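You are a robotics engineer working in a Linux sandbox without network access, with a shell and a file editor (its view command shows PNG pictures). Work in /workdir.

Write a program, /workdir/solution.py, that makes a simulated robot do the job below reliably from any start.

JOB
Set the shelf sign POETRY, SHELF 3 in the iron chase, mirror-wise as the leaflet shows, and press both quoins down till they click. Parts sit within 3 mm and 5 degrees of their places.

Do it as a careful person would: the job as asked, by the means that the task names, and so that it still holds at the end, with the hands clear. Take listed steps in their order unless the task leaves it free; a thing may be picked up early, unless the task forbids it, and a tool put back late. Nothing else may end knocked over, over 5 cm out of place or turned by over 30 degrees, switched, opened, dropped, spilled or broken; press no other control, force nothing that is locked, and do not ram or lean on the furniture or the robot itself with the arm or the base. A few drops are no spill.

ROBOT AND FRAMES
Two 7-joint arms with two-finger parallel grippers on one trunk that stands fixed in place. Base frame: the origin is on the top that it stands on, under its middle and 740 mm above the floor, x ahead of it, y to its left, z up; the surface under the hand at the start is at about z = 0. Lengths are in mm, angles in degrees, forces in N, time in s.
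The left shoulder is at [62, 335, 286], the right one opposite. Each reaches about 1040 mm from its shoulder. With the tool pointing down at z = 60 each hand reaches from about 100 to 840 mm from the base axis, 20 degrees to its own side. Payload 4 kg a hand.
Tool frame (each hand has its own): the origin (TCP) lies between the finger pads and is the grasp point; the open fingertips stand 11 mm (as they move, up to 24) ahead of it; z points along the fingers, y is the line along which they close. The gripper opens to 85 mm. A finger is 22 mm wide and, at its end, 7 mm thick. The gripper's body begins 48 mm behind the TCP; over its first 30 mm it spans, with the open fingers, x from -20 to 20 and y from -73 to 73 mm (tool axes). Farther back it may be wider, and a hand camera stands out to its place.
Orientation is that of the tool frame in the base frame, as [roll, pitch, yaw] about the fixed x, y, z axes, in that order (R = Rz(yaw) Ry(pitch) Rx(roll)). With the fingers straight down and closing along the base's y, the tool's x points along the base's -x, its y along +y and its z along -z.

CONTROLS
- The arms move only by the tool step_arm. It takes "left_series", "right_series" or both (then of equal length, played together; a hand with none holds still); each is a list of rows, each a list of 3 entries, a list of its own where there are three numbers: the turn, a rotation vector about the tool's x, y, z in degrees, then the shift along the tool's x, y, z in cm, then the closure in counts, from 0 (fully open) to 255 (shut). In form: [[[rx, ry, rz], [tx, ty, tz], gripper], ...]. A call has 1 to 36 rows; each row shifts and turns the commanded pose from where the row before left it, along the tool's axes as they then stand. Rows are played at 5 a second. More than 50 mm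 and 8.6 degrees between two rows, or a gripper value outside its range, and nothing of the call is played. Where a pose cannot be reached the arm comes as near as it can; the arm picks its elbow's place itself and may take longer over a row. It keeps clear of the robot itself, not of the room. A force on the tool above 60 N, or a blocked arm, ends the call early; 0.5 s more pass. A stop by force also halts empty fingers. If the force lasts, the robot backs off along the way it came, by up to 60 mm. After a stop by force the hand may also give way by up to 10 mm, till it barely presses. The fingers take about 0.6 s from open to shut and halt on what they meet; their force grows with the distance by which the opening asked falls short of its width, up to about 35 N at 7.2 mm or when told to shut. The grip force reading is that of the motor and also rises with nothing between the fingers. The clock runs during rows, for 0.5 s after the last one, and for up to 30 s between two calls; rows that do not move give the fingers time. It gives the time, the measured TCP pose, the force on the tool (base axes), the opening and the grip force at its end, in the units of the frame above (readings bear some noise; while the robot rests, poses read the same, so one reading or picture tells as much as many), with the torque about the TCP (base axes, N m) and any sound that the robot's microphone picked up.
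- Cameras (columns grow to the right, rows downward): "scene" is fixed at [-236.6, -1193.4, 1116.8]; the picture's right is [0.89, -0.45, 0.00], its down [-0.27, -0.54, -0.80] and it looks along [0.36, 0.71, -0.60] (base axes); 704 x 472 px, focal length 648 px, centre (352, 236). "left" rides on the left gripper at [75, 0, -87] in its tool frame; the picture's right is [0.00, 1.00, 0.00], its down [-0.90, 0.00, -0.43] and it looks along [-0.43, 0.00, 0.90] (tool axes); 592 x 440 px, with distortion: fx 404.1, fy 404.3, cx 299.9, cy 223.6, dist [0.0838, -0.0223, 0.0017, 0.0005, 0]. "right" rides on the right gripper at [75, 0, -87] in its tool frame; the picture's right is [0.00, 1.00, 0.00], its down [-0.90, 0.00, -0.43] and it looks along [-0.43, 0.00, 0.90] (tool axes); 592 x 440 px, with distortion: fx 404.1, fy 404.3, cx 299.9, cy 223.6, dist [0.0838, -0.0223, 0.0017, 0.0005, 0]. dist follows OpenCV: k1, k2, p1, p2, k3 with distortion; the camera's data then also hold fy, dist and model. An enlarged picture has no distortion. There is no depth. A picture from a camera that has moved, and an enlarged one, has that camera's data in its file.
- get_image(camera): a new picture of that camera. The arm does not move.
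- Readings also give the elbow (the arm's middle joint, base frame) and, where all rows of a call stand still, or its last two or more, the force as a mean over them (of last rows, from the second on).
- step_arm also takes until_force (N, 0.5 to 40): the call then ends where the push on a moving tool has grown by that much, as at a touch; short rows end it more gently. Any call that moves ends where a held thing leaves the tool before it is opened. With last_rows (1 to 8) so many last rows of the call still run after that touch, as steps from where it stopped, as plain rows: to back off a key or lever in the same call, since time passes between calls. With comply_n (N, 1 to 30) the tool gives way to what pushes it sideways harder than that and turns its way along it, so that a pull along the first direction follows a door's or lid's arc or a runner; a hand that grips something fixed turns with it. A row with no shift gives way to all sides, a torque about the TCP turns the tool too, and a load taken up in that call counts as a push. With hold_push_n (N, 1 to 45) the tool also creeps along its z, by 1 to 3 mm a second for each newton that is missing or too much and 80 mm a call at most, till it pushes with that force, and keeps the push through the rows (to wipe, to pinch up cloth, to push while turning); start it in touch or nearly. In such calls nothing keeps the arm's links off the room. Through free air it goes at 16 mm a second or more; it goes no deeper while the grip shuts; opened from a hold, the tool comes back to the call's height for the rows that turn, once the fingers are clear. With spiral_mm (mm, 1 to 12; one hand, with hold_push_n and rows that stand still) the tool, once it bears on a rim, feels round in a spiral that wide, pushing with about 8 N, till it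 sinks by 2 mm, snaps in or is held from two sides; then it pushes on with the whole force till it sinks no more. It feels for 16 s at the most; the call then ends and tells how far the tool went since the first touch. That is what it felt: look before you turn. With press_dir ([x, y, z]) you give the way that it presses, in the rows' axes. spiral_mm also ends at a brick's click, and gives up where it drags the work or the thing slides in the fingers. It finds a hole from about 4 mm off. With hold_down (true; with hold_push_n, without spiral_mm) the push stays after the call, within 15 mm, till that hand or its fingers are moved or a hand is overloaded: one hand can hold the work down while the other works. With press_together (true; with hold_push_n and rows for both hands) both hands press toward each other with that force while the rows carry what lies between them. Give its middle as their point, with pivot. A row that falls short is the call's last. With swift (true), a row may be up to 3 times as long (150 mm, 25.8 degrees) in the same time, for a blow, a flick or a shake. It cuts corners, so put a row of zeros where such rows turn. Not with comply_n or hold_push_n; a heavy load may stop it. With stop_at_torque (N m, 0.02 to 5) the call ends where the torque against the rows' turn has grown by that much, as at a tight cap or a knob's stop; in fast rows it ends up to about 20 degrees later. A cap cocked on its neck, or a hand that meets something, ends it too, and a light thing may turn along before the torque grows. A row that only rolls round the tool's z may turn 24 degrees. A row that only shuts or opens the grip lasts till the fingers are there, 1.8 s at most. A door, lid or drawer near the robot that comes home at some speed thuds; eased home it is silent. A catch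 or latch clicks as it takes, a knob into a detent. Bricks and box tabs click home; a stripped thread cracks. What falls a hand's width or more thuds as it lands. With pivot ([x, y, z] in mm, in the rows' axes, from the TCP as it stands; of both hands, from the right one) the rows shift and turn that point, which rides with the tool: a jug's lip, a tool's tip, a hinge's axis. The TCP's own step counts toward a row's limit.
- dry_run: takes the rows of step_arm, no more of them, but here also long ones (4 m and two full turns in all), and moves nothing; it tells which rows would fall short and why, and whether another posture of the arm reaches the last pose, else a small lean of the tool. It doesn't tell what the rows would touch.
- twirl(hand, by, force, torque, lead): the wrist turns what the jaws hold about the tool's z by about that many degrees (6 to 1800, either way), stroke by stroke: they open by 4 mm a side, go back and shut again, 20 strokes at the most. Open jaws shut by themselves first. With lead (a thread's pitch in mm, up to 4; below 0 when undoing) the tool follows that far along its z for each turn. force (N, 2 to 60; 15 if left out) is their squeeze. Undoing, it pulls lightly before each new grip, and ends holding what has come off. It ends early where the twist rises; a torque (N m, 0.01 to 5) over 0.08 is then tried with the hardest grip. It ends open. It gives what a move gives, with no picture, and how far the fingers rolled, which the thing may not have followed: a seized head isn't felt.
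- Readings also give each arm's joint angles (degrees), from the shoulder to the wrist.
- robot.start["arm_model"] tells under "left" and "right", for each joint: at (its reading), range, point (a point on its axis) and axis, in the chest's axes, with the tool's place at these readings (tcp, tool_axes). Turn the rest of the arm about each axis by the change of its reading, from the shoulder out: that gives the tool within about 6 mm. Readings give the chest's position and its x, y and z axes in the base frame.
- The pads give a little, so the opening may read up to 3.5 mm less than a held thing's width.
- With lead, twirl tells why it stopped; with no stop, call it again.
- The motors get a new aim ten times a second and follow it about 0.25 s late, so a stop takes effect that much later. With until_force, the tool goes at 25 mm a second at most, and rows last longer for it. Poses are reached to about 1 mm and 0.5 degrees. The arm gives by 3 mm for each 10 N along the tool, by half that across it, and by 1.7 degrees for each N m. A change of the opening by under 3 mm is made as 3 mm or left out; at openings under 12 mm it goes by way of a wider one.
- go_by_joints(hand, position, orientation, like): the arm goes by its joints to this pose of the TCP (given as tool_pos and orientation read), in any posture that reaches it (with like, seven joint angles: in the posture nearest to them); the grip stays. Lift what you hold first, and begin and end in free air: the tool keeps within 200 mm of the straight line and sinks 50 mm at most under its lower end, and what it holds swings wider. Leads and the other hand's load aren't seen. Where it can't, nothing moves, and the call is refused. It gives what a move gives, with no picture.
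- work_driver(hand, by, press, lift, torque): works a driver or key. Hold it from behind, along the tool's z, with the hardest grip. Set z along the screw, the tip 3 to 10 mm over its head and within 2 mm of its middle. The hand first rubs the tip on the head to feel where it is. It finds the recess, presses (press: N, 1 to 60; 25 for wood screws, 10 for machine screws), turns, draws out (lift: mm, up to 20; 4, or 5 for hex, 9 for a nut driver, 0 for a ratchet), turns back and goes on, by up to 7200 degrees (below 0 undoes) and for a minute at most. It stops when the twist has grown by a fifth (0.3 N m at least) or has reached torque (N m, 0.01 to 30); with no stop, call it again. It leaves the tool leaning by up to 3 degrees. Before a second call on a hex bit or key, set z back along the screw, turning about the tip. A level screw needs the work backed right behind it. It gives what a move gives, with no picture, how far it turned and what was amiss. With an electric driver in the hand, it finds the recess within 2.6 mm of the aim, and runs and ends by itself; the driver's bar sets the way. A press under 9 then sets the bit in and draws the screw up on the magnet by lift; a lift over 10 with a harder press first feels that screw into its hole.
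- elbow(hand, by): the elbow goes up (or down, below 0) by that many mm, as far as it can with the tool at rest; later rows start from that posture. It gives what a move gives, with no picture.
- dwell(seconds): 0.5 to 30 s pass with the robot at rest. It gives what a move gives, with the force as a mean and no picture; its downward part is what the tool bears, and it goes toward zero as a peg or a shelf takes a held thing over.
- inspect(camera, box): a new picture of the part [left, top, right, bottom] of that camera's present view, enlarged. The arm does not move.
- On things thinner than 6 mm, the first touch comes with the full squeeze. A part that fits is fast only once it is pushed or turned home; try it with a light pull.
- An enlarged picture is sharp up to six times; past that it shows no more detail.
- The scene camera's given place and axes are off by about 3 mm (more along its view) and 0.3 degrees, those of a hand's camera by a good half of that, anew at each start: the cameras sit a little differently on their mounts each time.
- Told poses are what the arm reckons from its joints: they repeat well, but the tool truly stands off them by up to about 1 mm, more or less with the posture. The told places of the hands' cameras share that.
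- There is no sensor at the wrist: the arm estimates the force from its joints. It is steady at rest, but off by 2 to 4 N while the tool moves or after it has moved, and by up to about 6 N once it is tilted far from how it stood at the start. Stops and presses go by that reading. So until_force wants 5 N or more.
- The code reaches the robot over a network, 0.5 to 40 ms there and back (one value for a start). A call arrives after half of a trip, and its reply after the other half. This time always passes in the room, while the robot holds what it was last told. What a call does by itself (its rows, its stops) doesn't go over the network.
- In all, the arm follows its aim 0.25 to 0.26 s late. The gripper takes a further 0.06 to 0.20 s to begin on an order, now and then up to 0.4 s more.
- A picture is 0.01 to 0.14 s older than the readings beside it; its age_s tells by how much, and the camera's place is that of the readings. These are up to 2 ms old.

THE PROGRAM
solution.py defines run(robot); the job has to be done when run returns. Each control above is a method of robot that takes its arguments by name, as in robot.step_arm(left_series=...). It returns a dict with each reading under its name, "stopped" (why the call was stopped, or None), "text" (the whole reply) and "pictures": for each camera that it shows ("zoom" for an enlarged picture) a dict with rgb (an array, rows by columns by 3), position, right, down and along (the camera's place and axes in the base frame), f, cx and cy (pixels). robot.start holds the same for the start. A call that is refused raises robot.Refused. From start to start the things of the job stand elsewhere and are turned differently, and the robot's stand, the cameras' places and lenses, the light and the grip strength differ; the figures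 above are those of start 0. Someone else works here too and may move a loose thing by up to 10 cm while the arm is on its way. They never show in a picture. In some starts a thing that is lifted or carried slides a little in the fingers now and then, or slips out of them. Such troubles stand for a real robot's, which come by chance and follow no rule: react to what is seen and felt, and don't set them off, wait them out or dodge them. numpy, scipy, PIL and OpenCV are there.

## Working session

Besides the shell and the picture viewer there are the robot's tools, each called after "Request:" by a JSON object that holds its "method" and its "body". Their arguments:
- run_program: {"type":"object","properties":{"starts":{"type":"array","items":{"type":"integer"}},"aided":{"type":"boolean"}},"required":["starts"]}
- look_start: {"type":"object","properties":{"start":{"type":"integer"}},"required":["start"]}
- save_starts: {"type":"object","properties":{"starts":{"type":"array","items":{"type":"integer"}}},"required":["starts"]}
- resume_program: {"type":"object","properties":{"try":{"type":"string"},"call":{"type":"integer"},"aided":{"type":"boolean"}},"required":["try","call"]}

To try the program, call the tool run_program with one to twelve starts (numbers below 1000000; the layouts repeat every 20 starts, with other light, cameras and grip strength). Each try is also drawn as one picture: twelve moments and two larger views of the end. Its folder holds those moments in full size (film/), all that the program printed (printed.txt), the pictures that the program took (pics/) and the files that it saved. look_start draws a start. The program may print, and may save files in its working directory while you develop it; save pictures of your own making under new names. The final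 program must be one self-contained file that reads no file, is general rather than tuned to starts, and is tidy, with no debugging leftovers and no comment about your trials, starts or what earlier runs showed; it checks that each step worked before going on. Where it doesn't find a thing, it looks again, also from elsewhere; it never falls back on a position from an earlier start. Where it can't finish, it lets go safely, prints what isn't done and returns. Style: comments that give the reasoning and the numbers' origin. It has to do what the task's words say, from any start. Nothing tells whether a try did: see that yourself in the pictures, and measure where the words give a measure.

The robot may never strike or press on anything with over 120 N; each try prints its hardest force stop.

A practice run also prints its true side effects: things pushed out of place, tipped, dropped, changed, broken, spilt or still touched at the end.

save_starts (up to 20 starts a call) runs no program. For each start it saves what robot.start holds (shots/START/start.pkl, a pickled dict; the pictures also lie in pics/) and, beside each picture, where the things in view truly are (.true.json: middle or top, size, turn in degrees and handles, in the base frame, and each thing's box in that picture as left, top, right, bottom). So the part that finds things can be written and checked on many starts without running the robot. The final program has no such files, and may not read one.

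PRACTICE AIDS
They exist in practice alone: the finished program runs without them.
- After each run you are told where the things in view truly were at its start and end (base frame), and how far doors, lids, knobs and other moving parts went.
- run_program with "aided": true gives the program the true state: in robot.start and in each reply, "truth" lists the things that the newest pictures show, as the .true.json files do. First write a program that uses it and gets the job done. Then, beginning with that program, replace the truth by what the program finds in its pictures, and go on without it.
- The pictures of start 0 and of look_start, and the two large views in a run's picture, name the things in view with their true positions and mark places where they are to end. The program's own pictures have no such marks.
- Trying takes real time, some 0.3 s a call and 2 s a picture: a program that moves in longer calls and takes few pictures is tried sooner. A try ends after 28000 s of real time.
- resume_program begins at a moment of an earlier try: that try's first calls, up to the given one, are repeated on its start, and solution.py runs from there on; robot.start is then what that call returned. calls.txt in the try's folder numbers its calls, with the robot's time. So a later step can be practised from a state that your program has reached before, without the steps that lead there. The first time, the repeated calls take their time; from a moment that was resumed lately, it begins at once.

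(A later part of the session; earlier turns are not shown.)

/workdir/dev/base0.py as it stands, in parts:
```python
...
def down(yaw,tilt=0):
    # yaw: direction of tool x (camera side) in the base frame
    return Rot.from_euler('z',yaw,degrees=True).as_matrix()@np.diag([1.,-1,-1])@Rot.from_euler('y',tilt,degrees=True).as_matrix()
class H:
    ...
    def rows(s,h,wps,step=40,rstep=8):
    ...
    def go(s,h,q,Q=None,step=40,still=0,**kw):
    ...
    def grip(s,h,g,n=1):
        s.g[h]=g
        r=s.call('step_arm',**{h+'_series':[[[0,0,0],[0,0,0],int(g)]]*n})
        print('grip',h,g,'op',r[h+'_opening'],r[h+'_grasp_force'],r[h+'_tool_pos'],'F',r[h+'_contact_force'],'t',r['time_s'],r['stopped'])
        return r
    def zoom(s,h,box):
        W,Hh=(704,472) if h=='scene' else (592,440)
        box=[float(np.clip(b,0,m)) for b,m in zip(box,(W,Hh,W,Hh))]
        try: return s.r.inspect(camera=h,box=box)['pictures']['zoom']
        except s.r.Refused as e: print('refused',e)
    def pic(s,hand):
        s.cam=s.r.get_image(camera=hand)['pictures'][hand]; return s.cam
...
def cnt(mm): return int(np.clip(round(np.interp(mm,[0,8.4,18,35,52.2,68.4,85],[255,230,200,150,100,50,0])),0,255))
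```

View /workdir/view/a.png

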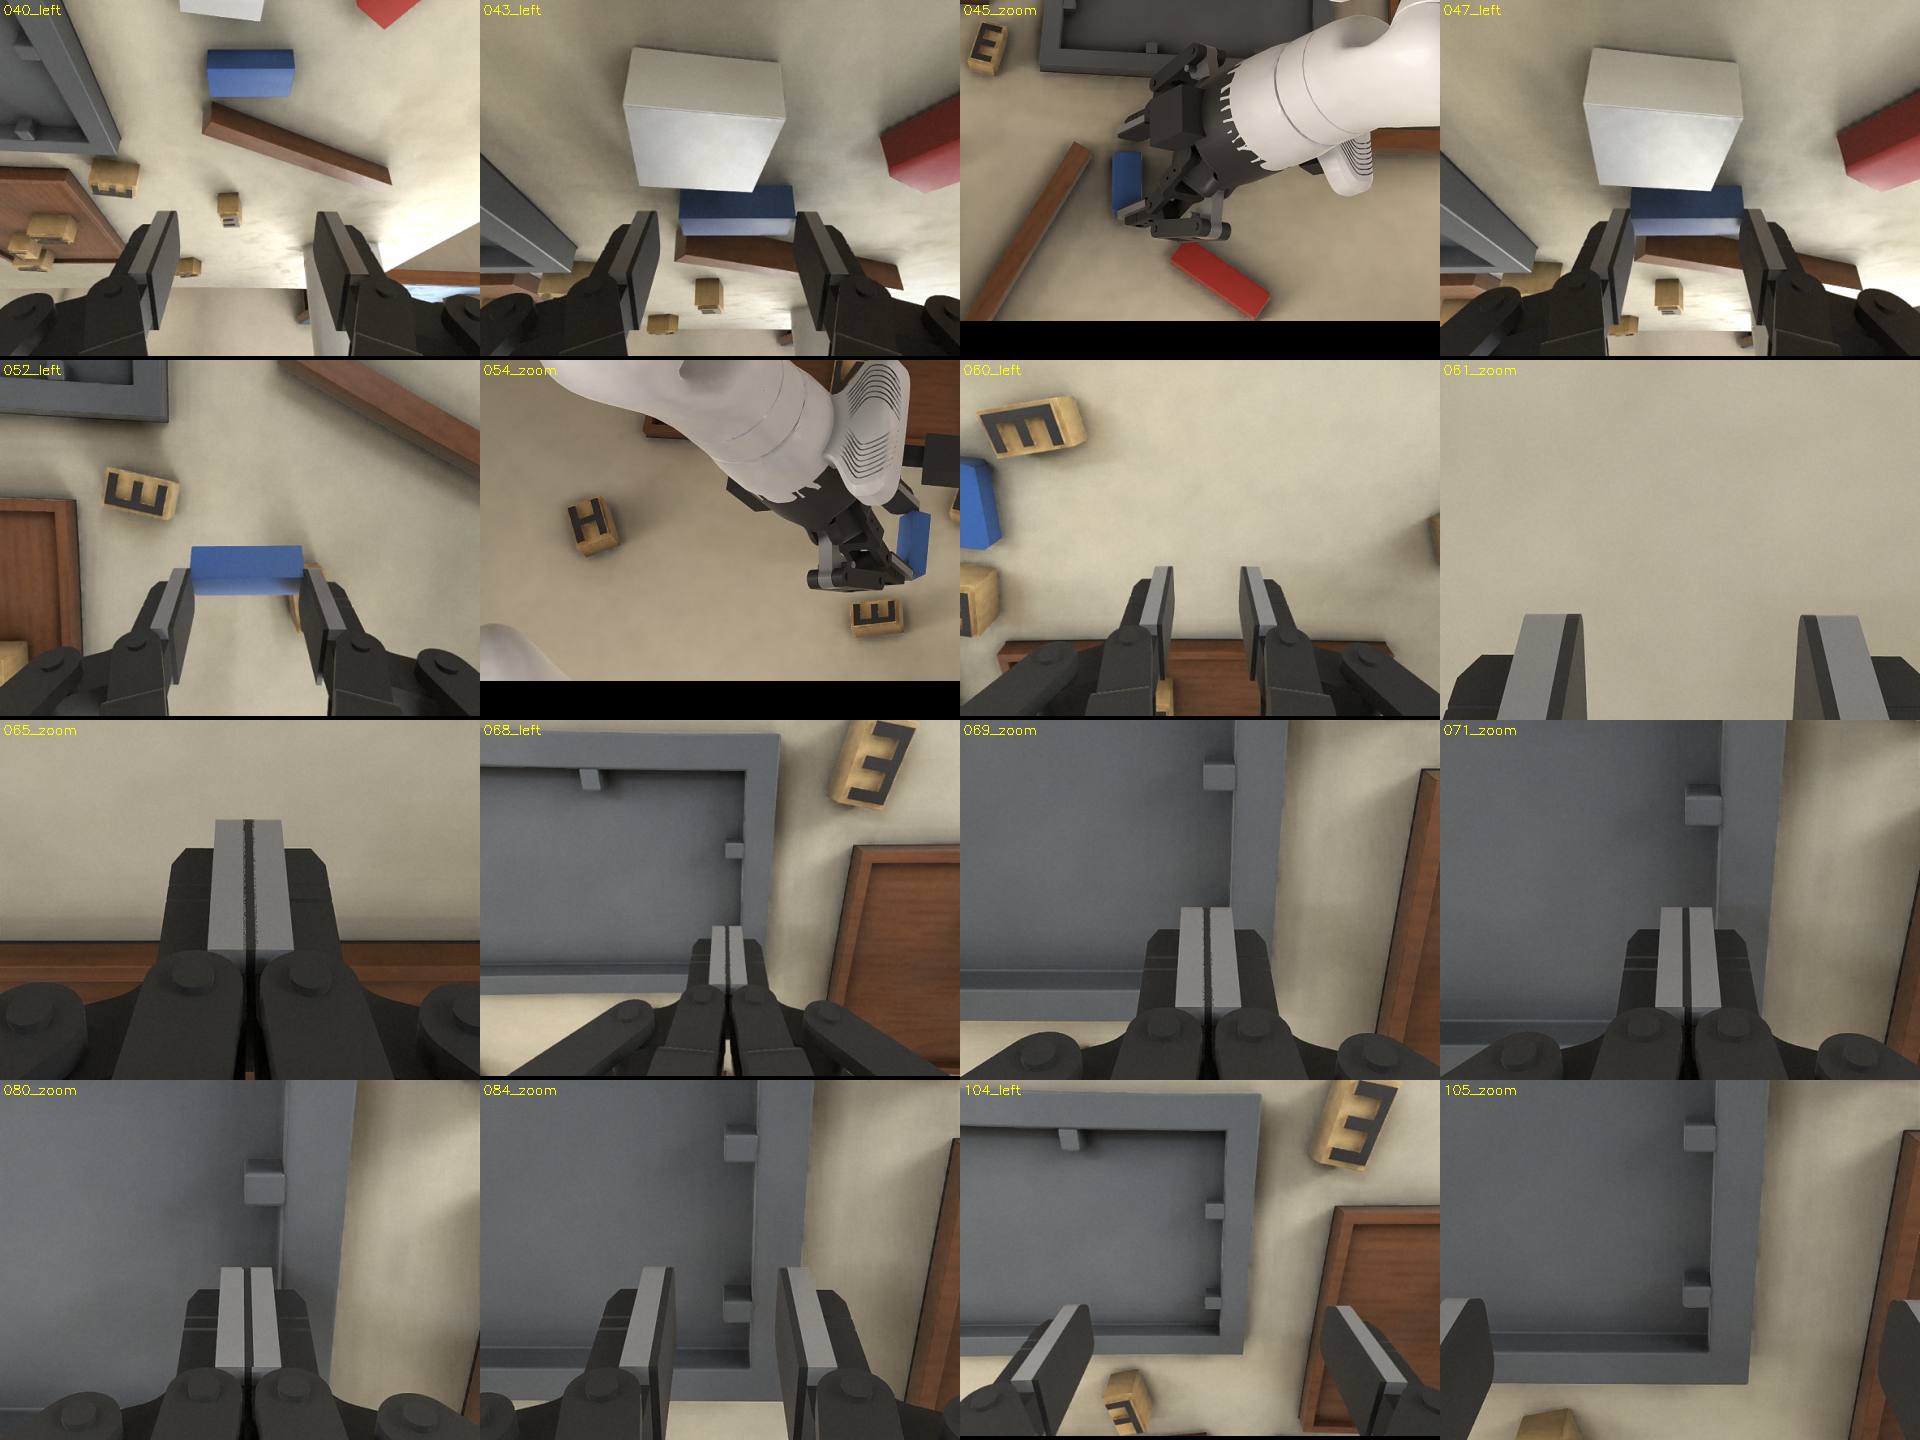

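```bash
cd /workdir; d=$(ls -d runs/*/ | tail -1); grep -v '^$' $d/printed.txt | sed -n 2,48p | cut -c1-190
```

```text
go left [280 280 150] err [-0.1  0.2  0.5] [ 0.05 -0.31  0.3 ] F [0.8, 0.1, -1.2] op 85.2 0.0 j [ -7.   5. -21. 137.   3.  38.  84.] None t 4.0 
grip left 255 op 0.0 31.9 [279.8, 280.2, 150.1] F [0.5, -0.2, -1.2] t 5.7 None
go left [280.  280.   26.8] err [ 0.9 -0.6  1. ] [-0.06  0.21  0.2 ] F [0.0, 0.1, -1.2] op 0.0 31.4 j [-35.  72. -86. 145.  82.  72.  -9.] None t 11.2 
go left [280.  280.   21.8] err [ 1.9 -0.3  1.9] [0.02 0.1  0.2 ] F [0.2, 0.4, 3.5] op 0.0 32.4 j [-34.  73. -86. 145.  83.  74. -10.] None t 12.3 
TIP 0.0 23.7 23.78066455307991
go left [280 280  40] err [ 0.  -0.6  0.9] [0.02 0.1  0.2 ] F [0.7, 0.3, -1.2] op 0.0 31.9 j [-36.  69. -88. 145.  79.  71.  -7.] None t 13.0 
grip left 212 op 13.9 0.0 [280.0, 279.5, 40.8] F [0.6, 0.3, -1.2] t 13.9 None
go left [280. 280.  27.] err [ 1.9 -0.3  1. ] [0.02 0.1  0.2 ] F [0.8, 0.0, -0.7] op 13.9 0.1 j [-35.  72. -86. 145.  82.  73.  -9.] None t 14.7 
go left [280. 280.  22.] err [ 1.8 -0.3  2.4] [0.09 0.49 0.2 ] F [-0.8, 0.7, 2.2] op 13.7 0.1 j [-35.  73. -86. 145.  83.  74.  -9.] None t 15.9 
TIP 13.7 24.4 23.964962980799356
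go left [280 280  40] err [ 0.5 -0.2  0.6] [ 0.1  -0.02  0.2 ] F [0.3, 0.7, -1.6] op 13.9 0.0 j [-35.  69. -88. 145.  79.  72.  -8.] None t 16.6 
grip left 153 op 34.1 0.0 [280.6, 279.8, 40.5] F [0.1, 0.7, -1.6] t 17.5 None
go left [280.  280.   25.7] err [ 1.8 -0.2  0.6] [0.09 0.49 0.2 ] F [0.1, 0.6, -0.3] op 34.1 0.0 j [-35.  72. -86. 145.  82.  73.  -8.] None t 18.3 
go left [280.  280.   20.7] err [2.1 0.  2.4] [0.05 0.3  0.2 ] F [-0.5, 0.8, 4.6] op 34.1 0.3 j [-34.  74. -86. 145.  83.  74.  -9.] None t 19.4 
TIP 34.1 23.1 22.72481527063033
go left [280 280  40] err [ 0.2 -0.4  0.6] [0.13 0.18 0.1 ] F [0.2, 1.0, -0.6] op 34.1 0.0 j [-35.  69. -88. 145.  79.  72.  -7.] None t 20.2 
grip left 121 op 44.9 0.0 [280.3, 279.7, 40.5] F [0.1, 1.0, -0.7] t 21.1 None
go left [280.  280.   24.3] err [ 1.6 -0.8  1.1] [0.15 0.28 0.1 ] F [0.4, -0.7, 0.6] op 44.9 0.1 j [-34.  72. -86. 145.  83.  73.  -9.] None t 21.9 
go left [280.  280.   19.3] err [ 2.2 -0.5  2.6] [-0.03  0.41 -0.  ] F [-0.9, -0.4, 4.1] op 45.1 0.4 j [-34.  74. -86. 145.  83.  75.  -9.] None t 23.1 
TIP 45.1 21.9 21.25218486868767
go left [280 280  40] err [-0.5  0.2  0.4] [ 0.08 -0.12 -0.  ] F [1.5, -0.7, -1.3] op 44.9 0.2 j [-35.  69. -88. 145.  79.  72.  -8.] None t 23.8 
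grip left 76 op 60.0 0.0 [279.6, 280.2, 40.3] F [1.3, -0.6, -1.2] t 24.7 None
go left [280.  280.   21.2] err [ 1.8 -0.7  1. ] [0.09 0.49 0.1 ] F [-0.5, 0.0, -0.1] op 60.0 0.1 j [-34.  74. -86. 145.  83.  74.  -9.] None t 25.4 
go left [280.  280.   16.2] err [ 1.9 -0.7  5.8] [0.07 0.39 0.  ] F [-0.1, 0.1, -0.4] op 60.0 0.1 j [-34.  74. -86. 145.  83.  74.  -9.] None t 26.1 
TIP 60.0 22.0 18.236244506196606
go left [280 280  40] err [ 2.5 -0.6  6.5] [0.15 0.28 0.  ] F [-0.1, 0.4, -0.8] op 60.0 0.1 j [-36.  70. -90. 144.  77.  74.  -6.] None t 26.8 
grip left 39 op 72.0 0.0 [282.5, 279.5, 46.5] F [-0.1, 0.4, -0.9] t 27.7 None
go left [280.  280.   17.9] err [ 1.4 -0.7  5.9] [0.07 0.39 0.  ] F [-0.2, 1.2, -0.3] op 72.0 0.0 j [-34.  73. -86. 145.  83.  74.  -9.] None t 28.4 
go left [280.  280.   12.9] err [ 2.8 -0.6  6.1] [ 0.05  0.3  -0.  ] F [0.1, 0.1, -0.4] op 72.0 0.1 j [-34.  74. -85. 145.  84.  74. -10.] None t 29.5 
TIP 72.0 19.0 14.852163663384374
go left [280 280  40] err [ 2.2 -0.5  6.2] [0.13 0.18 0.  ] F [0.3, 0.3, -0.6] op 72.0 0.0 j [-36.  70. -90. 144.  78.  74.  -6.] None t 30.2 
grip left 0 op 84.7 0.0 [282.1, 279.5, 45.9] F [0.3, 0.1, -0.4] t 31.4 None
go left [280. 280.  13.] err [ 2.6 -0.4  5.7] [0.14 0.79 0.  ] F [0.7, -0.9, -1.7] op 84.7 0.1 j [-34.  73. -84. 145.  84.  73.  -9.] None t 32.1 
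go left [280. 280.   8.] err [ 2.6 -0.6  5.8] [ 0.12  0.69 -0.  ] F [-0.2, -0.3, -1.4] op 84.7 0.1 j [-34.  76. -86. 145.  85.  76. -10.] None t 33.2 
TIP 84.7 13.8 9.959958197843164
go left [280 280  40] err [ 2.7 -0.7  6.6] [ 0.05  0.3  -0.  ] F [0.2, -0.1, -1.0] op 84.7 0.1 j [-36.  71. -91. 144.  77.  75.  -7.] None t 33.9 
grip left 94 op 54.0 0.0 [282.3, 279.2, 46.0] F [-0.5, -0.3, -0.9] t 34.8 None
go left [280 280 120] err [ 2.6 -0.5  5.9] [0.03 0.2  0.  ] F [0.3, 0.1, -1.1] op 54.0 0.0 j [ -42.   62. -106.  138.   60.   80.    3.] None t 35.7 
go left [211.8   4.9 106.7] err [ 2.5 -1.   5.9] [-0.03  0.41  0.09] F [-0.1, -0.3, 1.4] op 54.0 0.1 j [ 40.  65. -66.  86.  45. 101. -28.] None t 38.0 
go left [211.8   4.9  26.7] err [ 2.6 -0.4  5.3] [0.37 0.43 0.09] F [-0.4, -0.3, 1.9] op 54.0 0.0 j [ 41.  72. -61.  87.  50.  94. -29.] None t 38.9 
grip left 255 op 43.9 40.0 [214.5, 4.5, 32.4] F [-0.4, -0.3, 2.0] t 40.5 None
go left [211.8   4.9  86.7] err [ 2.5 -0.5  6. ] [0.17 0.5  0.15] F [0.7, 0.6, 0.7] op 43.9 39.1 j [ 40.  67. -64.  86.  46.  99. -28.] None t 41.5 
go left [270.  279.2  83.2] err [ -22.2 -119.4    8. ] [39.08  1.64  1.12] F [-0.1, 0.0, -0.8] op 43.9 39.9 j [-29.  51. -87. 145.  74.  42. -24.] None t 43.6 
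go left [270.  279.2  23.2] err [ -17.2 -110.5   63.3] [-0.02  0.58  0.04] F [0.3, 0.0, -1.1] op 43.9 39.5 j [-31.  53. -86. 145.  74.  43. -21.] None t 44.3 
grip left 94 op 53.5 0.0 [252.8, 168.7, 86.5] F [0.2, 0.0, -0.7] t 45.2 None
go left [252.8 168.7 146.5] err [-0.6  0.2  0.2] [ 0.   -0.1  -0.07] F [0.6, 1.1, -1.3] op 53.5 0.0 j [ -40.   50. -102.  140.   56.   52.   -9.] None t 46.1 
grip left 174 op 26.9 0.0 [252.3, 168.9, 146.7] F [0.6, 0.7, -1.2] t 47.3 None
```

```bash
cd /workdir; cat dev/base0.py > solution.py; cat >> solution.py <<'EOF'
import pickle
def tip(o): return 23.8-56.9+np.sqrt(57.1**2-(o/2-5)**2)
def run(robot):
    t0=time.time()
    h=H(robot); data=[]
    for hand,s in (('left',1),('right',-1)):
        j7=h.last[hand+'_joint angles'][6]
        p=h.cmd[hand][0]
        az=np.degrees(np.arctan2(p[1]-335*s,p[0]-62)); yaw=az-s*j7; yaw=180+360*np.round((yaw-180)/360)
        print(hand,'j7',j7,'yaw',yaw,robot.start['arm_model'][hand]['axis'][6])
        h.go(hand,[p[0],p[1],340])
        for y in np.linspace(yaw,-90*s,4)[1:]: h.go(hand,[380,400*s,340],down(y))
    for hand,s in (('left',1),('right',-1)):
        h.grip(hand,cnt(85))
        for y in (110,300,490):
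            h.go(hand,[360,y*s,340],down(-90*s,22)); data.append((hand,h.pic(hand)))
        h.grip(hand,cnt(48)); z=h.zoom(hand,(150,240,450,440)); data.append((hand+'_fingers',z,dict(h.last)))
    pickle.dump(data,open('data.pkl','wb'))
    print(time.time()-t0)
    t0=time.time()
    for q in ([150,300,40],[900,300,40],[60,0,40],[100,-40,40],[360,-490,340]):
        h0=h.rows('left',[(np.array(q)+[0,0,100],down(-90)),(q,down(-90))],step=1000,rstep=300)
        print(q,robot.dry_run(left_series=h0),time.time()-t0)
EOF
```

```text
(no output)
```

Request:
{"method": "run_program", "body": {"starts": [100,101,102,103,104,105,106,107,108,109,110,111]}}

```text
start 100: the program ran to its end; ended at 34 s after 31 calls; force stops 0; side effects: none; picture: runs/010_start100/film.png
truly, at the start (base frame, mm): iron chase middle [365.0, 130.0, 8.0], turned -90.0 degrees; narrow quad middle [153.0, 169.0, 9.0], turned 36.0 degrees; letter p block middle [201.0, -149.0, 12.0], turned -122.0 degrees; letter o block middle [149.0, 113.0, 12.0], turned 93.0 degrees; letter e block middle [617.0, 404.0, 12.0], turned 86.0 degrees; letter t block middle [249.0, 217.0, 12.0], turned -47.0 degrees; letter r block middle [391.0, -202.0, 18.0], turned 149.0 degrees; letter y block middle [472.0, -232.0, 18.0], turned 132.0 degrees; narrow quad middle [347.0, -337.0, 9.0], turned 157.0 degrees; long reglet middle [487.0, 104.0, 9.0], turned -94.0 degrees; letter s block middle [592.0, -138.0, 12.0], turned -76.0 degrees; letter h block middle [534.0, 329.0, 12.0], turned -173.0 degrees; letter e block middle [277.0, 362.0, 12.0], turned 168.0 degrees; letter l block middle [201.0, 279.0, 12.0], turned -17.0 degrees; letter f block middle [348.0, 597.0, 12.0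], turned -57.0 degrees; word space block middle [485.0, 238.0, 9.0], turned -165.0 degrees
truly, at the end (base frame, mm): iron chase middle [365.0, 130.0, 8.0], turned -90.0 degrees; narrow quad middle [153.0, 169.0, 9.0], turned 36.0 degrees; letter p block middle [201.0, -149.0, 12.0], turned -122.0 degrees; letter o block middle [149.0, 113.0, 12.0], turned 93.0 degrees; letter e block middle [617.0, 404.0, 12.0], turned 86.0 degrees; letter t block middle [249.0, 217.0, 12.0], turned -47.0 degrees; letter r block middle [391.0, -202.0, 18.0], turned 149.0 degrees; letter y block middle [472.0, -232.0, 18.0], turned 132.0 degrees; narrow quad middle [347.0, -337.0, 9.0], turned 157.0 degrees; long reglet middle [487.0, 104.0, 9.0], turned -94.0 degrees; letter s block middle [592.0, -138.0, 12.0], turned -76.0 degrees; letter h block middle [534.0, 329.0, 12.0], turned -173.0 degrees; letter e block middle [277.0, 362.0, 12.0], turned 168.0 degrees; letter l block middle [201.0, 279.0, 12.0], turned -17.0 degrees; letter f block middle [348.0, 597.0, 12.0], turned -57.0 degrees; word space block middle [485.0, 238.0, 9.0], turned -165.0 degrees
, 339.6] F [-0.3, 1.0, 2.3] t 25.3 None
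grip right 0 op 85.0 0.1 [379.6, -400.2, 340.0] F [-1.4, 1.0, 0.2] t 26.1 None
go right [ 360 -110  340] err [-0.4 -0.6  0. ] [-0.1   0.09  0.04] F [-3.3, -0.5, -1.4] op 85.0 0.1 j [ 20.   2.   1. 103. -22.  70.  78.] None t 28.9 
go right [ 360 -300  340] err [ 0.1 -0.6 -0.4] [ 0.    0.09 -0.06] F [-0.9, 1.9, -1.1] op 85.0 0.0 j [  1.   1.  18. 104. -21.  82. 111.] None t 30.7 
go right [ 360 -490  340] err [0.2 0.8 0.1] [-0.1   0.09  0.04] F [-1.0, 2.0, -0.8] op 85.0 0.0 j [-18.  15.  33.  90. -22.  96. 142.] None t 33.0 
grip right 112 op 48.0 0.2 [360.2, -489.1, 340.1] F [-0.9, 2.1, -0.9] t 34.2 None
23.177094221115112
[150, 300, 40] {'stopped': None, 'text': 'left hand would fall short: row 1, 2 (row 1: joint 4 at its end (1 is at the shoulder); short by 70.0 mm and 4.0 degrees; no clear posture reaches the last pose from here)', 'left hand would fall short': 'row 1, 2 (row 1: joint 4 at its end (1 is at the shoulder); short by 70.0 mm and 4.0 degrees; no clear posture reaches the last pose from here)', 'pictures': {}} 0.18549466133117676
[900, 300, 40] {'stopped': None, 'text': 'left hand would fall short: row 1, 2 (row 1: joint 4 at its end (1 is at the shoulder); short by 152.0 mm and 5.0 degrees; no clear posture reaches the last pose from here)', 'left hand would fall short': 'row 1, 2 (row 1: joint 4 at its end (1 is at the shoulder); short by 152.0 mm and 5.0 degrees; no clear posture reaches the last pose from here)', 'pictures': {}} 0.43257665634155273
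[60, 0, 40] {'stopped': None, 'text': "left hand would fall short: row 2 (row 2: the arm would meet the robot's body; short by 94.0 mm and 0.0 degrees; no clear posture reaches the last pose from here)", 'left hand would fall short': "row 2 (row 2: the arm would meet the robot's body; short by 94.0 mm and 0.0 degrees; no clear posture reaches the last pose from here)", 'pictures': {}} 0.7298355102539062
[100, -40, 40] {'stopped': None, 'text': 'every row is in reach', 'every row is in reach': '', 'pictures': {}} 0.8176040649414062
[360, -490, 340] {'stopped': None, 'text': 'left hand would fall short: row 1, 2 (row 1: joint 6 at its end (1 is at the shoulder); short by 277.0 mm and 7.0 degrees; no clear posture reaches the last pose from here)', 'left hand would fall short': 'row 1, 2 (row 1: joint 6 at its end (1 is at the shoulder); short by 277.0 mm and 7.0 degrees; no clear posture reaches the last pose from here)', 'pictures': {}} 1.1206865310668945

start 101: the program ran to its end; ended at 28 s after 31 calls; force stops 0; side effects: none; picture: runs/010_start101/film.png
truly, at the start (base frame, mm): iron chase middle [382.0, -33.0, 8.0], turned -85.0 degrees; narrow quad middle [543.0, 288.0, 9.0], turned -159.0 degrees; letter p block middle [264.0, -411.0, 12.0], turned 40.0 degrees; letter o block middle [173.0, -291.0, 12.0], turned 81.0 degrees; letter e block middle [215.0, 162.0, 12.0], turned 93.0 degrees; letter t block middle [531.0, -175.0, 12.0], turned -178.0 degrees; letter r block middle [305.0, -349.0, 12.0], turned -1.0 degrees; letter y block middle [447.0, -380.0, 18.0], turned -40.0 degrees; narrow quad middle [539.0, -342.0, 9.0], turned 51.0 degrees; long reglet middle [165.0, -8.0, 9.0], turned -167.0 degrees; letter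 s block middle [234.0, -323.0, 12.0], turned 163.0 degrees; letter h block middle [360.0, 462.0, 12.0], turned 134.0 degrees; letter e block middle [512.0, 117.0, 12.0], turned -143.0 degrees; letter l block middle [434.0, 190.0, 18.0], turned -16.0 degrees; letter f block middle [254.0, 413.0, 12.0], turned 100.0 degrees; word space block middle [260.0, 66.0, 9.0], turned 66.0 degrees
truly, at the end (base frame, mm): iron chase middle [382.0, -33.0, 8.0], turned -85.0 degrees; narrow quad middle [543.0, 288.0, 9.0], turned -159.0 degrees; letter p block middle [264.0, -411.0, 12.0], turned 40.0 degrees; letter o block middle [173.0, -291.0, 12.0], turned 81.0 degrees; letter e block middle [215.0, 162.0, 12.0], turned 93.0 degrees; letter t block middle [531.0, -175.0, 12.0], turned -178.0 degrees; letter r block middle [305.0, -349.0, 12.0], turned -1.0 degrees; letter y block middle [447.0, -380.0, 18.0], turned -40.0 degrees; narrow quad middle [539.0, -342.0, 9.0], turned 51.0 degrees; long reglet middle [165.0, -8.0, 9.0], turned -167.0 degrees; letter s block middle [234.0, -323.0, 12.0], turned 163.0 degrees; letter h block middle [360.0, 462.0, 12.0], turned 134.0 degrees; letter e block middle [512.0, 117.0, 12.0], turned -143.0 degrees; letter l block middle [434.0, 190.0, 18.0], turned -16.0 degrees; letter f block middle [254.0, 413.0, 12.0], turned 100.0 degrees; word space block middle [260.0, 66.0, 9.0], turned 66.0 degrees
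 [360.4, 489.6, 340.2] F [-1.0, 0.6, 0.0] t 19.6 None
grip right 0 op 85.2 0.1 [379.8, -400.2, 340.1] F [1.3, -0.7, -0.5] t 20.3 None
go right [ 360 -110  340] err [-0.4  0.  -0.6] [0.1  0.09 0.04] F [3.5, 0.7, 0.5] op 85.2 0.0 j [-47.  11. -76. 102. -10.  66.  66.] None t 22.5 
go right [ 360 -300  340] err [-0.6 -0.6  0. ] [ 0.5  -0.09 -0.04] F [2.2, 1.3, -0.3] op 85.2 0.0 j [-88.  13. -83. 102. -10.  78.  97.] None t 24.0 
go right [ 360 -490  340] err [ 0.   0.9 -0.4] [ 0.1 -0.   0. ] F [2.6, 1.8, 0.7] op 85.2 0.0 j [-88.  29. -72.  87.   6.  90. 107.] None t 26.3 
grip right 112 op 48.0 0.1 [360.1, -489.0, 339.6] F [2.5, 2.0, 0.7] t 28.2 None
21.88063144683838
[150, 300, 40] {'stopped': None, 'text': 'left hand would fall short: row 1, 2 (row 1: joint 4 at its end (1 is at the shoulder); short by 64.0 mm and 4.0 degrees; no clear posture reaches the last pose from here)', 'left hand would fall short': 'row 1, 2 (row 1: joint 4 at its end (1 is at the shoulder); short by 64.0 mm and 4.0 degrees; no clear posture reaches the last pose from here)', 'pictures': {}} 0.25708436965942383
[900, 300, 40] {'stopped': None, 'text': 'left hand would fall short: row 1, 2 (row 1: joint 4 at its end (1 is at the shoulder); short by 153.0 mm and 5.0 degrees; no clear posture reaches the last pose from here)', 'left hand would fall short': 'row 1, 2 (row 1: joint 4 at its end (1 is at the shoulder); short by 153.0 mm and 5.0 degrees; no clear posture reaches the last pose from here)', 'pictures': {}} 0.5765571594238281
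[60, 0, 40] {'stopped': None, 'text': "left hand would fall short: row 2 (row 2: the arm would meet the robot's body; short by 94.0 mm and 0.0 degrees; no clear posture reaches the last pose from here)", 'left hand would fall short': "row 2 (row 2: the arm would meet the robot's body; short by 94.0 mm and 0.0 degrees; no clear posture reaches the last pose from here)", 'pictures': {}} 0.9099044799804688
[100, -40, 40] {'stopped': None, 'text': 'every row is in reach', 'every row is in reach': '', 'pictures': {}} 1.33896803855896
[360, -490, 340] {'stopped': None, 'text': 'left hand would fall short: row 1, 2 (row 1: joint 6 at its end (1 is at the shoulder); short by 277.0 mm and 7.0 degrees; no clear posture reaches the last pose from here)', 'left hand would fall short': 'row 1, 2 (row 1: joint 6 at its end (1 is at the shoulder); short by 277.0 mm and 7.0 degrees; no clear posture reaches the last pose from here)', 'pictures': {}} 1.7451741695404053

start 102: the program ran to its end; ended at 34 s after 31 calls; force stops 0; side effects: none; picture: runs/010_start102/film.png
truly, at the start (base frame, mm): iron chase middle [375.0, 86.0, 8.0], turned -95.0 degrees; narrow quad middle [640.0, 378.0, 9.0], turned -11.0 degrees; letter p block middle [258.0, -179.0, 12.0], turned 42.0 degrees; letter o block middle [462.0, -276.0, 18.0], turned 8.0 degrees; letter e block middle [522.0, 204.0, 12.0], turned 147.0 degrees; letter t block middle [313.0, -195.0, 12.0], turned 71.0 degrees; letter r block middle [245.0, -31.0, 12.0], turned 134.0 degrees; letter y block middle [249.0, 61.0, 12.0], turned 175.0 degrees; narrow quad middle [192.0, -283.0, 9.0], turned 138.0 degrees; long reglet middle [495.0, 85.0, 9.0], turned -89.0 degrees; letter s block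 middle [575.0, -262.0, 12.0], turned -154.0 degrees; letter l block middle [382.0, 424.0, 18.0], turned -54.0 degrees; letter f block middle [444.0, 377.0, 18.0], turned -111.0 degrees; word space block middle [144.0, 217.0, 9.0], turned 143.0 degrees; figure three block middle [311.0, -80.0, 12.0], turned 152.0 degrees; long reglet middle [532.0, 79.0, 9.0], turned -93.0 degrees
truly, at the end (base frame, mm): iron chase middle [375.0, 86.0, 8.0], turned -95.0 degrees; narrow quad middle [640.0, 378.0, 9.0], turned -11.0 degrees; letter p block middle [258.0, -179.0, 12.0], turned 42.0 degrees; letter o block middle [462.0, -276.0, 18.0], turned 8.0 degrees; letter e block middle [522.0, 204.0, 12.0], turned 147.0 degrees; letter t block middle [313.0, -195.0, 12.0], turned 71.0 degrees; letter r block middle [245.0, -31.0, 12.0], turned 134.0 degrees; letter y block middle [249.0, 61.0, 12.0], turned 175.0 degrees; narrow quad middle [192.0, -283.0, 9.0], turned 138.0 degrees; long reglet middle [495.0, 85.0, 9.0], turned -89.0 degrees; letter s block middle [575.0, -262.0, 12.0], turned -154.0 degrees; letter h block middle [298.0, 536.0, 12.0], turned -167.0 degrees; letter e block middle [197.0, 336.0, 12.0], turned 163.0 degrees; letter l block middle [382.0, 424.0, 18.0], turned -54.0 degrees; letter f block middle [444.0, 377.0, 18.0], turned -111.0 degrees; figure three block middle [311.0, -80.0, 12.0], turned 152.0 degrees
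340.4] F [-1.0, 0.0, 0.7] t 26.5 None
grip right 0 op 85.3 0.1 [379.7, -400.3, 339.5] F [-1.7, -0.4, 0.5] t 27.2 None
go right [ 360 -110  340] err [-0.4 -0.1  0.2] [-0.    0.19  0.07] F [-1.7, -0.2, 0.6] op 85.3 0.1 j [ 19.   2.  -0. 103. -22.  70.  78.] None t 29.5 
go right [ 360 -300  340] err [-0.4  0.4  0.1] [ 0.2   0.09 -0.06] F [-1.3, -0.2, 0.7] op 85.3 0.0 j [  0.   1.  17. 104. -22.  83. 111.] None t 31.1 
go right [ 360 -490  340] err [-0.2  0.3 -0.6] [ 0.3   0.09 -0.06] F [-2.1, -0.4, -0.2] op 85.3 0.0 j [-19.  15.  31.  89. -22.  96. 142.] None t 32.7 
grip right 112 op 47.9 0.1 [359.9, -489.8, 339.4] F [-1.5, -0.3, -0.5] t 33.8 None
28.255964517593384
[150, 300, 40] {'stopped': None, 'text': 'left hand would fall short: row 1, 2 (row 1: joint 4 at its end (1 is at the shoulder); short by 70.0 mm and 4.0 degrees; no clear posture reaches the last pose from here)', 'left hand would fall short': 'row 1, 2 (row 1: joint 4 at its end (1 is at the shoulder); short by 70.0 mm and 4.0 degrees; no clear posture reaches the last pose from here)', 'pictures': {}} 0.1725459098815918
[900, 300, 40] {'stopped': None, 'text': 'left hand would fall short: row 1, 2 (row 1: joint 4 at its end (1 is at the shoulder); short by 153.0 mm and 5.0 degrees; no clear posture reaches the last pose from here)', 'left hand would fall short': 'row 1, 2 (row 1: joint 4 at its end (1 is at the shoulder); short by 153.0 mm and 5.0 degrees; no clear posture reaches the last pose from here)', 'pictures': {}} 0.4059891700744629
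[60, 0, 40] {'stopped': None, 'text': "left hand would fall short: row 2 (row 2: the arm would meet the robot's body; short by 95.0 mm and 0.0 degrees; no clear posture reaches the last pose from here)", 'left hand would fall short': "row 2 (row 2: the arm would meet the robot's body; short by 95.0 mm and 0.0 degrees; no clear posture reaches the last pose from here)", 'pictures': {}} 0.6940500736236572
[100, -40, 40] {'stopped': None, 'text': 'every row is in reach', 'every row is in reach': '', 'pictures': {}} 0.7620754241943359
[360, -490, 340] {'stopped': None, 'text': 'left hand would fall short: row 1, 2 (row 1: joint 6 at its end (1 is at the shoulder); short by 277.0 mm and 7.0 degrees; no clear posture reaches the last pose from here)', 'left hand would fall short': 'row 1, 2 (row 1: joint 6 at its end (1 is at the shoulder); short by 277.0 mm and 7.0 degrees; no clear posture reaches the last pose from here)', 'pictures': {}} 1.052689790725708

start 103: the program ran to its end; ended at 28 s after 31 calls; force stops 0; side effects: none; picture: runs/010_start103/film.png
truly, at the start (base frame, mm): iron chase middle [365.0, 30.0, 8.0], turned -90.0 degrees; narrow quad middle [202.0, 152.0, 9.0], turned 30.0 degrees; letter p block middle [171.0, -219.0, 12.0], turned -82.0 degrees; letter o block middle [517.0, -426.0, 12.0], turned -168.0 degrees; letter e block middle [309.0, 331.0, 12.0], turned 55.0 degrees; letter t block middle [257.0, -321.0, 12.0], turned -112.0 degrees; letter r block middle [475.0, -311.0, 18.0], turned 136.0 degrees; letter y block middle [488.0, -154.0, 18.0], turned 167.0 degrees; narrow quad middle [410.0, -171.0, 15.0], turned 96.0 degrees; long reglet middle [472.0, 78.0, 9.0], turned -90.0 degrees; letter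 s block middle [472.0, -73.0, 12.0], turned 146.0 degrees; letter h block middle [544.0, 345.0, 12.0], turned 103.0 degrees; letter e block middle [459.0, 325.0, 18.0], turned -74.0 degrees; letter l block middle [406.0, 365.0, 18.0], turned -104.0 degrees; letter f block middle [332.0, 167.0, 12.0], turned 118.0 degrees; word space block middle [260.0, 262.0, 9.0], turned -155.0 degrees
truly, at the end (base frame, mm): iron chase middle [365.0, 30.0, 8.0], turned -90.0 degrees; narrow quad middle [202.0, 152.0, 9.0], turned 30.0 degrees; letter p block middle [171.0, -219.0, 12.0], turned -82.0 degrees; letter o block middle [517.0, -426.0, 12.0], turned -168.0 degrees; letter e block middle [309.0, 331.0, 12.0], turned 55.0 degrees; letter t block middle [257.0, -321.0, 12.0], turned -112.0 degrees; letter r block middle [475.0, -311.0, 18.0], turned 136.0 degrees; letter y block middle [488.0, -154.0, 18.0], turned 167.0 degrees; narrow quad middle [410.0, -171.0, 15.0], turned 96.0 degrees; long reglet middle [472.0, 78.0, 9.0], turned -90.0 degrees; letter s block middle [472.0, -73.0, 12.0], turned 146.0 degrees; letter h block middle [544.0, 345.0, 12.0], turned 103.0 degrees; letter e block middle [459.0, 325.0, 18.0], turned -74.0 degrees; letter l block middle [406.0, 365.0, 18.0], turned -104.0 degrees; letter f block middle [332.0, 167.0, 12.0], turned 118.0 degrees; word space block middle [260.0, 262.0, 9.0], turned -155.0 degrees
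40] err [-1.   0.2  0.3] [-0.1   0.09 -0.16] F [-1.0, -0.6, -0.6] op 85.1 0.1 j [ -2.   2. -22. 102. -21.  69.  76.] None t 24.2 
go right [ 360 -300  340] err [-0.3  0.1  0.4] [-0.   0.  -0.2] F [-1.8, -0.2, -0.2] op 85.1 0.0 j [-20.   1.  -4. 104. -21.  82. 110.] None t 25.9 
go right [ 360 -490  340] err [-1.1 -0.3  0.2] [ 0.   0.  -0.3] F [-1.5, -0.4, -0.5] op 85.1 0.2 j [-36.  14.   9.  89. -18.  93. 136.] None t 27.4 
grip right 112 op 48.0 0.0 [359.2, -489.7, 339.6] F [-2.1, -0.7, -0.2] t 28.5 None
24.7681987285614
[150, 300, 40] {'stopped': None, 'text': "left hand would fall short: row 1, 2 (row 1: the arm would meet the robot's body; short by 68.0 mm and 4.0 degrees; no clear posture reaches the last pose from here; it does with the tool turned by [0.0, 30.0, 0.0] degrees about the base axes)", 'left hand would fall short': "row 1, 2 (row 1: the arm would meet the robot's body; short by 68.0 mm and 4.0 degrees; no clear posture reaches the last pose from here; it does with the tool turned by [0.0, 30.0, 0.0] degrees about the base axes)", 'pictures': {}} 0.23974037170410156
[900, 300, 40] {'stopped': None, 'text': 'left hand would fall short: row 1, 2 (row 1: joint 4 at its end (1 is at the shoulder); short by 153.0 mm and 5.0 degrees; no clear posture reaches the last pose from here)', 'left hand would fall short': 'row 1, 2 (row 1: joint 4 at its end (1 is at the shoulder); short by 153.0 mm and 5.0 degrees; no clear posture reaches the last pose from here)', 'pictures': {}} 0.5799775123596191
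[60, 0, 40] {'stopped': None, 'text': "left hand would fall short: row 2 (row 2: the arm would meet the robot's body; short by 96.0 mm and 0.0 degrees; no clear posture reaches the last pose from here)", 'left hand would fall short': "row 2 (row 2: the arm would meet the robot's body; short by 96.0 mm and 0.0 degrees; no clear posture reaches the last pose from here)", 'pictures': {}} 0.9830865859985352
[100, -40, 40] {'stopped': None, 'text': 'every row is in reach', 'every row is in reach': '', 'pictures': {}} 1.3208868503570557
[360, -490, 340] {'stopped': None, 'text': 'left hand would fall short: row 1, 2 (row 1: joint 6 at its end (1 is at the shoulder); short by 277.0 mm and 7.0 degrees; no clear posture reaches the last pose from here)', 'left hand would fall short': 'row 1, 2 (row 1: joint 6 at its end (1 is at the shoulder); short by 277.0 mm and 7.0 degrees; no clear posture reaches the last pose from here)', 'pictures': {}} 1.6842763423919678

start 104: the program ran to its end; ended at 31 s after 31 calls; force stops 0; side effects: none; picture: runs/010_start104/film.png
truly, at the start (base frame, mm): iron chase middle [366.0, -13.0, 8.0], turned -90.0 degrees; narrow quad middle [228.0, 185.0, 9.0], turned -158.0 degrees; letter p block middle [555.0, -326.0, 12.0], turned -162.0 degrees; letter o block middle [526.0, -103.0, 12.0], turned -99.0 degrees; letter e block middle [529.0, 169.0, 12.0], turned 47.0 degrees; letter t block middle [258.0, -211.0, 12.0], turned 12.0 degrees; letter r block middle [563.0, -268.0, 12.0], turned 73.0 degrees; letter y block middle [301.0, -296.0, 12.0], turned 25.0 degrees; narrow quad middle [152.0, -306.0, 9.0], turned -19.0 degrees; long reglet middle [478.0, -12.0, 9.0], turned -91.0 degrees; letter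 s block middle [617.0, -342.0, 12.0], turned -75.0 degrees; letter h block middle [462.0, 433.0, 12.0], turned -117.0 degrees; letter e block middle [234.0, 84.0, 12.0], turned 101.0 degrees; letter l block middle [197.0, 259.0, 12.0], turned -174.0 degrees; letter f block middle [172.0, 202.0, 12.0], turned -140.0 degrees; word space block middle [182.0, -90.0, 9.0], turned 163.0 degrees
truly, at the end (base frame, mm): iron chase middle [366.0, -13.0, 8.0], turned -90.0 degrees; narrow quad middle [228.0, 185.0, 9.0], turned -158.0 degrees; letter p block middle [555.0, -326.0, 12.0], turned -162.0 degrees; letter o block middle [526.0, -103.0, 12.0], turned -99.0 degrees; letter e block middle [529.0, 169.0, 12.0], turned 47.0 degrees; letter t block middle [258.0, -211.0, 12.0], turned 12.0 degrees; letter r block middle [563.0, -268.0, 12.0], turned 73.0 degrees; letter y block middle [301.0, -296.0, 12.0], turned 25.0 degrees; narrow quad middle [152.0, -306.0, 9.0], turned -19.0 degrees; long reglet middle [478.0, -12.0, 9.0], turned -91.0 degrees; letter s block middle [617.0, -342.0, 12.0], turned -75.0 degrees; letter h block middle [462.0, 433.0, 12.0], turned -117.0 degrees; letter e block middle [234.0, 84.0, 12.0], turned 101.0 degrees; letter l block middle [197.0, 259.0, 12.0], turned -174.0 degrees; letter f block middle [172.0, 202.0, 12.0], turned -140.0 degrees; word space block middle [182.0, -90.0, 9.0], turned 163.0 degrees
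89.8, 339.5] F [-0.6, -1.5, -0.7] t 22.3 None
grip right 0 op 85.2 0.0 [379.6, -399.7, 339.6] F [0.7, -0.2, 1.1] t 23.0 None
go right [ 360 -110  340] err [ 0.6 -0.8 -0.1] [-0.2  -0.19  0.03] F [0.6, 0.0, 0.6] op 85.2 0.1 j [-36.   6. -60. 102. -16.  67.  72.] None t 25.9 
go right [ 360 -300  340] err [ 0.3  0.9 -0.5] [-0.2  -0.19  0.03] F [0.9, 0.4, -0.4] op 85.2 0.2 j [-57.   3. -42. 103. -20.  81. 108.] None t 28.1 
go right [ 360 -490  340] err [ 0.1  0.  -0.5] [ 0.   -0.19  0.03] F [0.9, 0.7, -0.1] op 85.2 0.0 j [-69.  17. -36.  88.  -8.  90. 125.] None t 29.7 
grip right 112 op 48.0 0.0 [360.2, -489.1, 339.5] F [0.5, 0.3, -0.4] t 30.6 None
20.917219877243042
[150, 300, 40] {'stopped': None, 'text': 'left hand would fall short: row 1, 2 (row 1: joint 4 at its end (1 is at the shoulder); short by 65.0 mm and 4.0 degrees; no clear posture reaches the last pose from here)', 'left hand would fall short': 'row 1, 2 (row 1: joint 4 at its end (1 is at the shoulder); short by 65.0 mm and 4.0 degrees; no clear posture reaches the last pose from here)', 'pictures': {}} 0.1823275089263916
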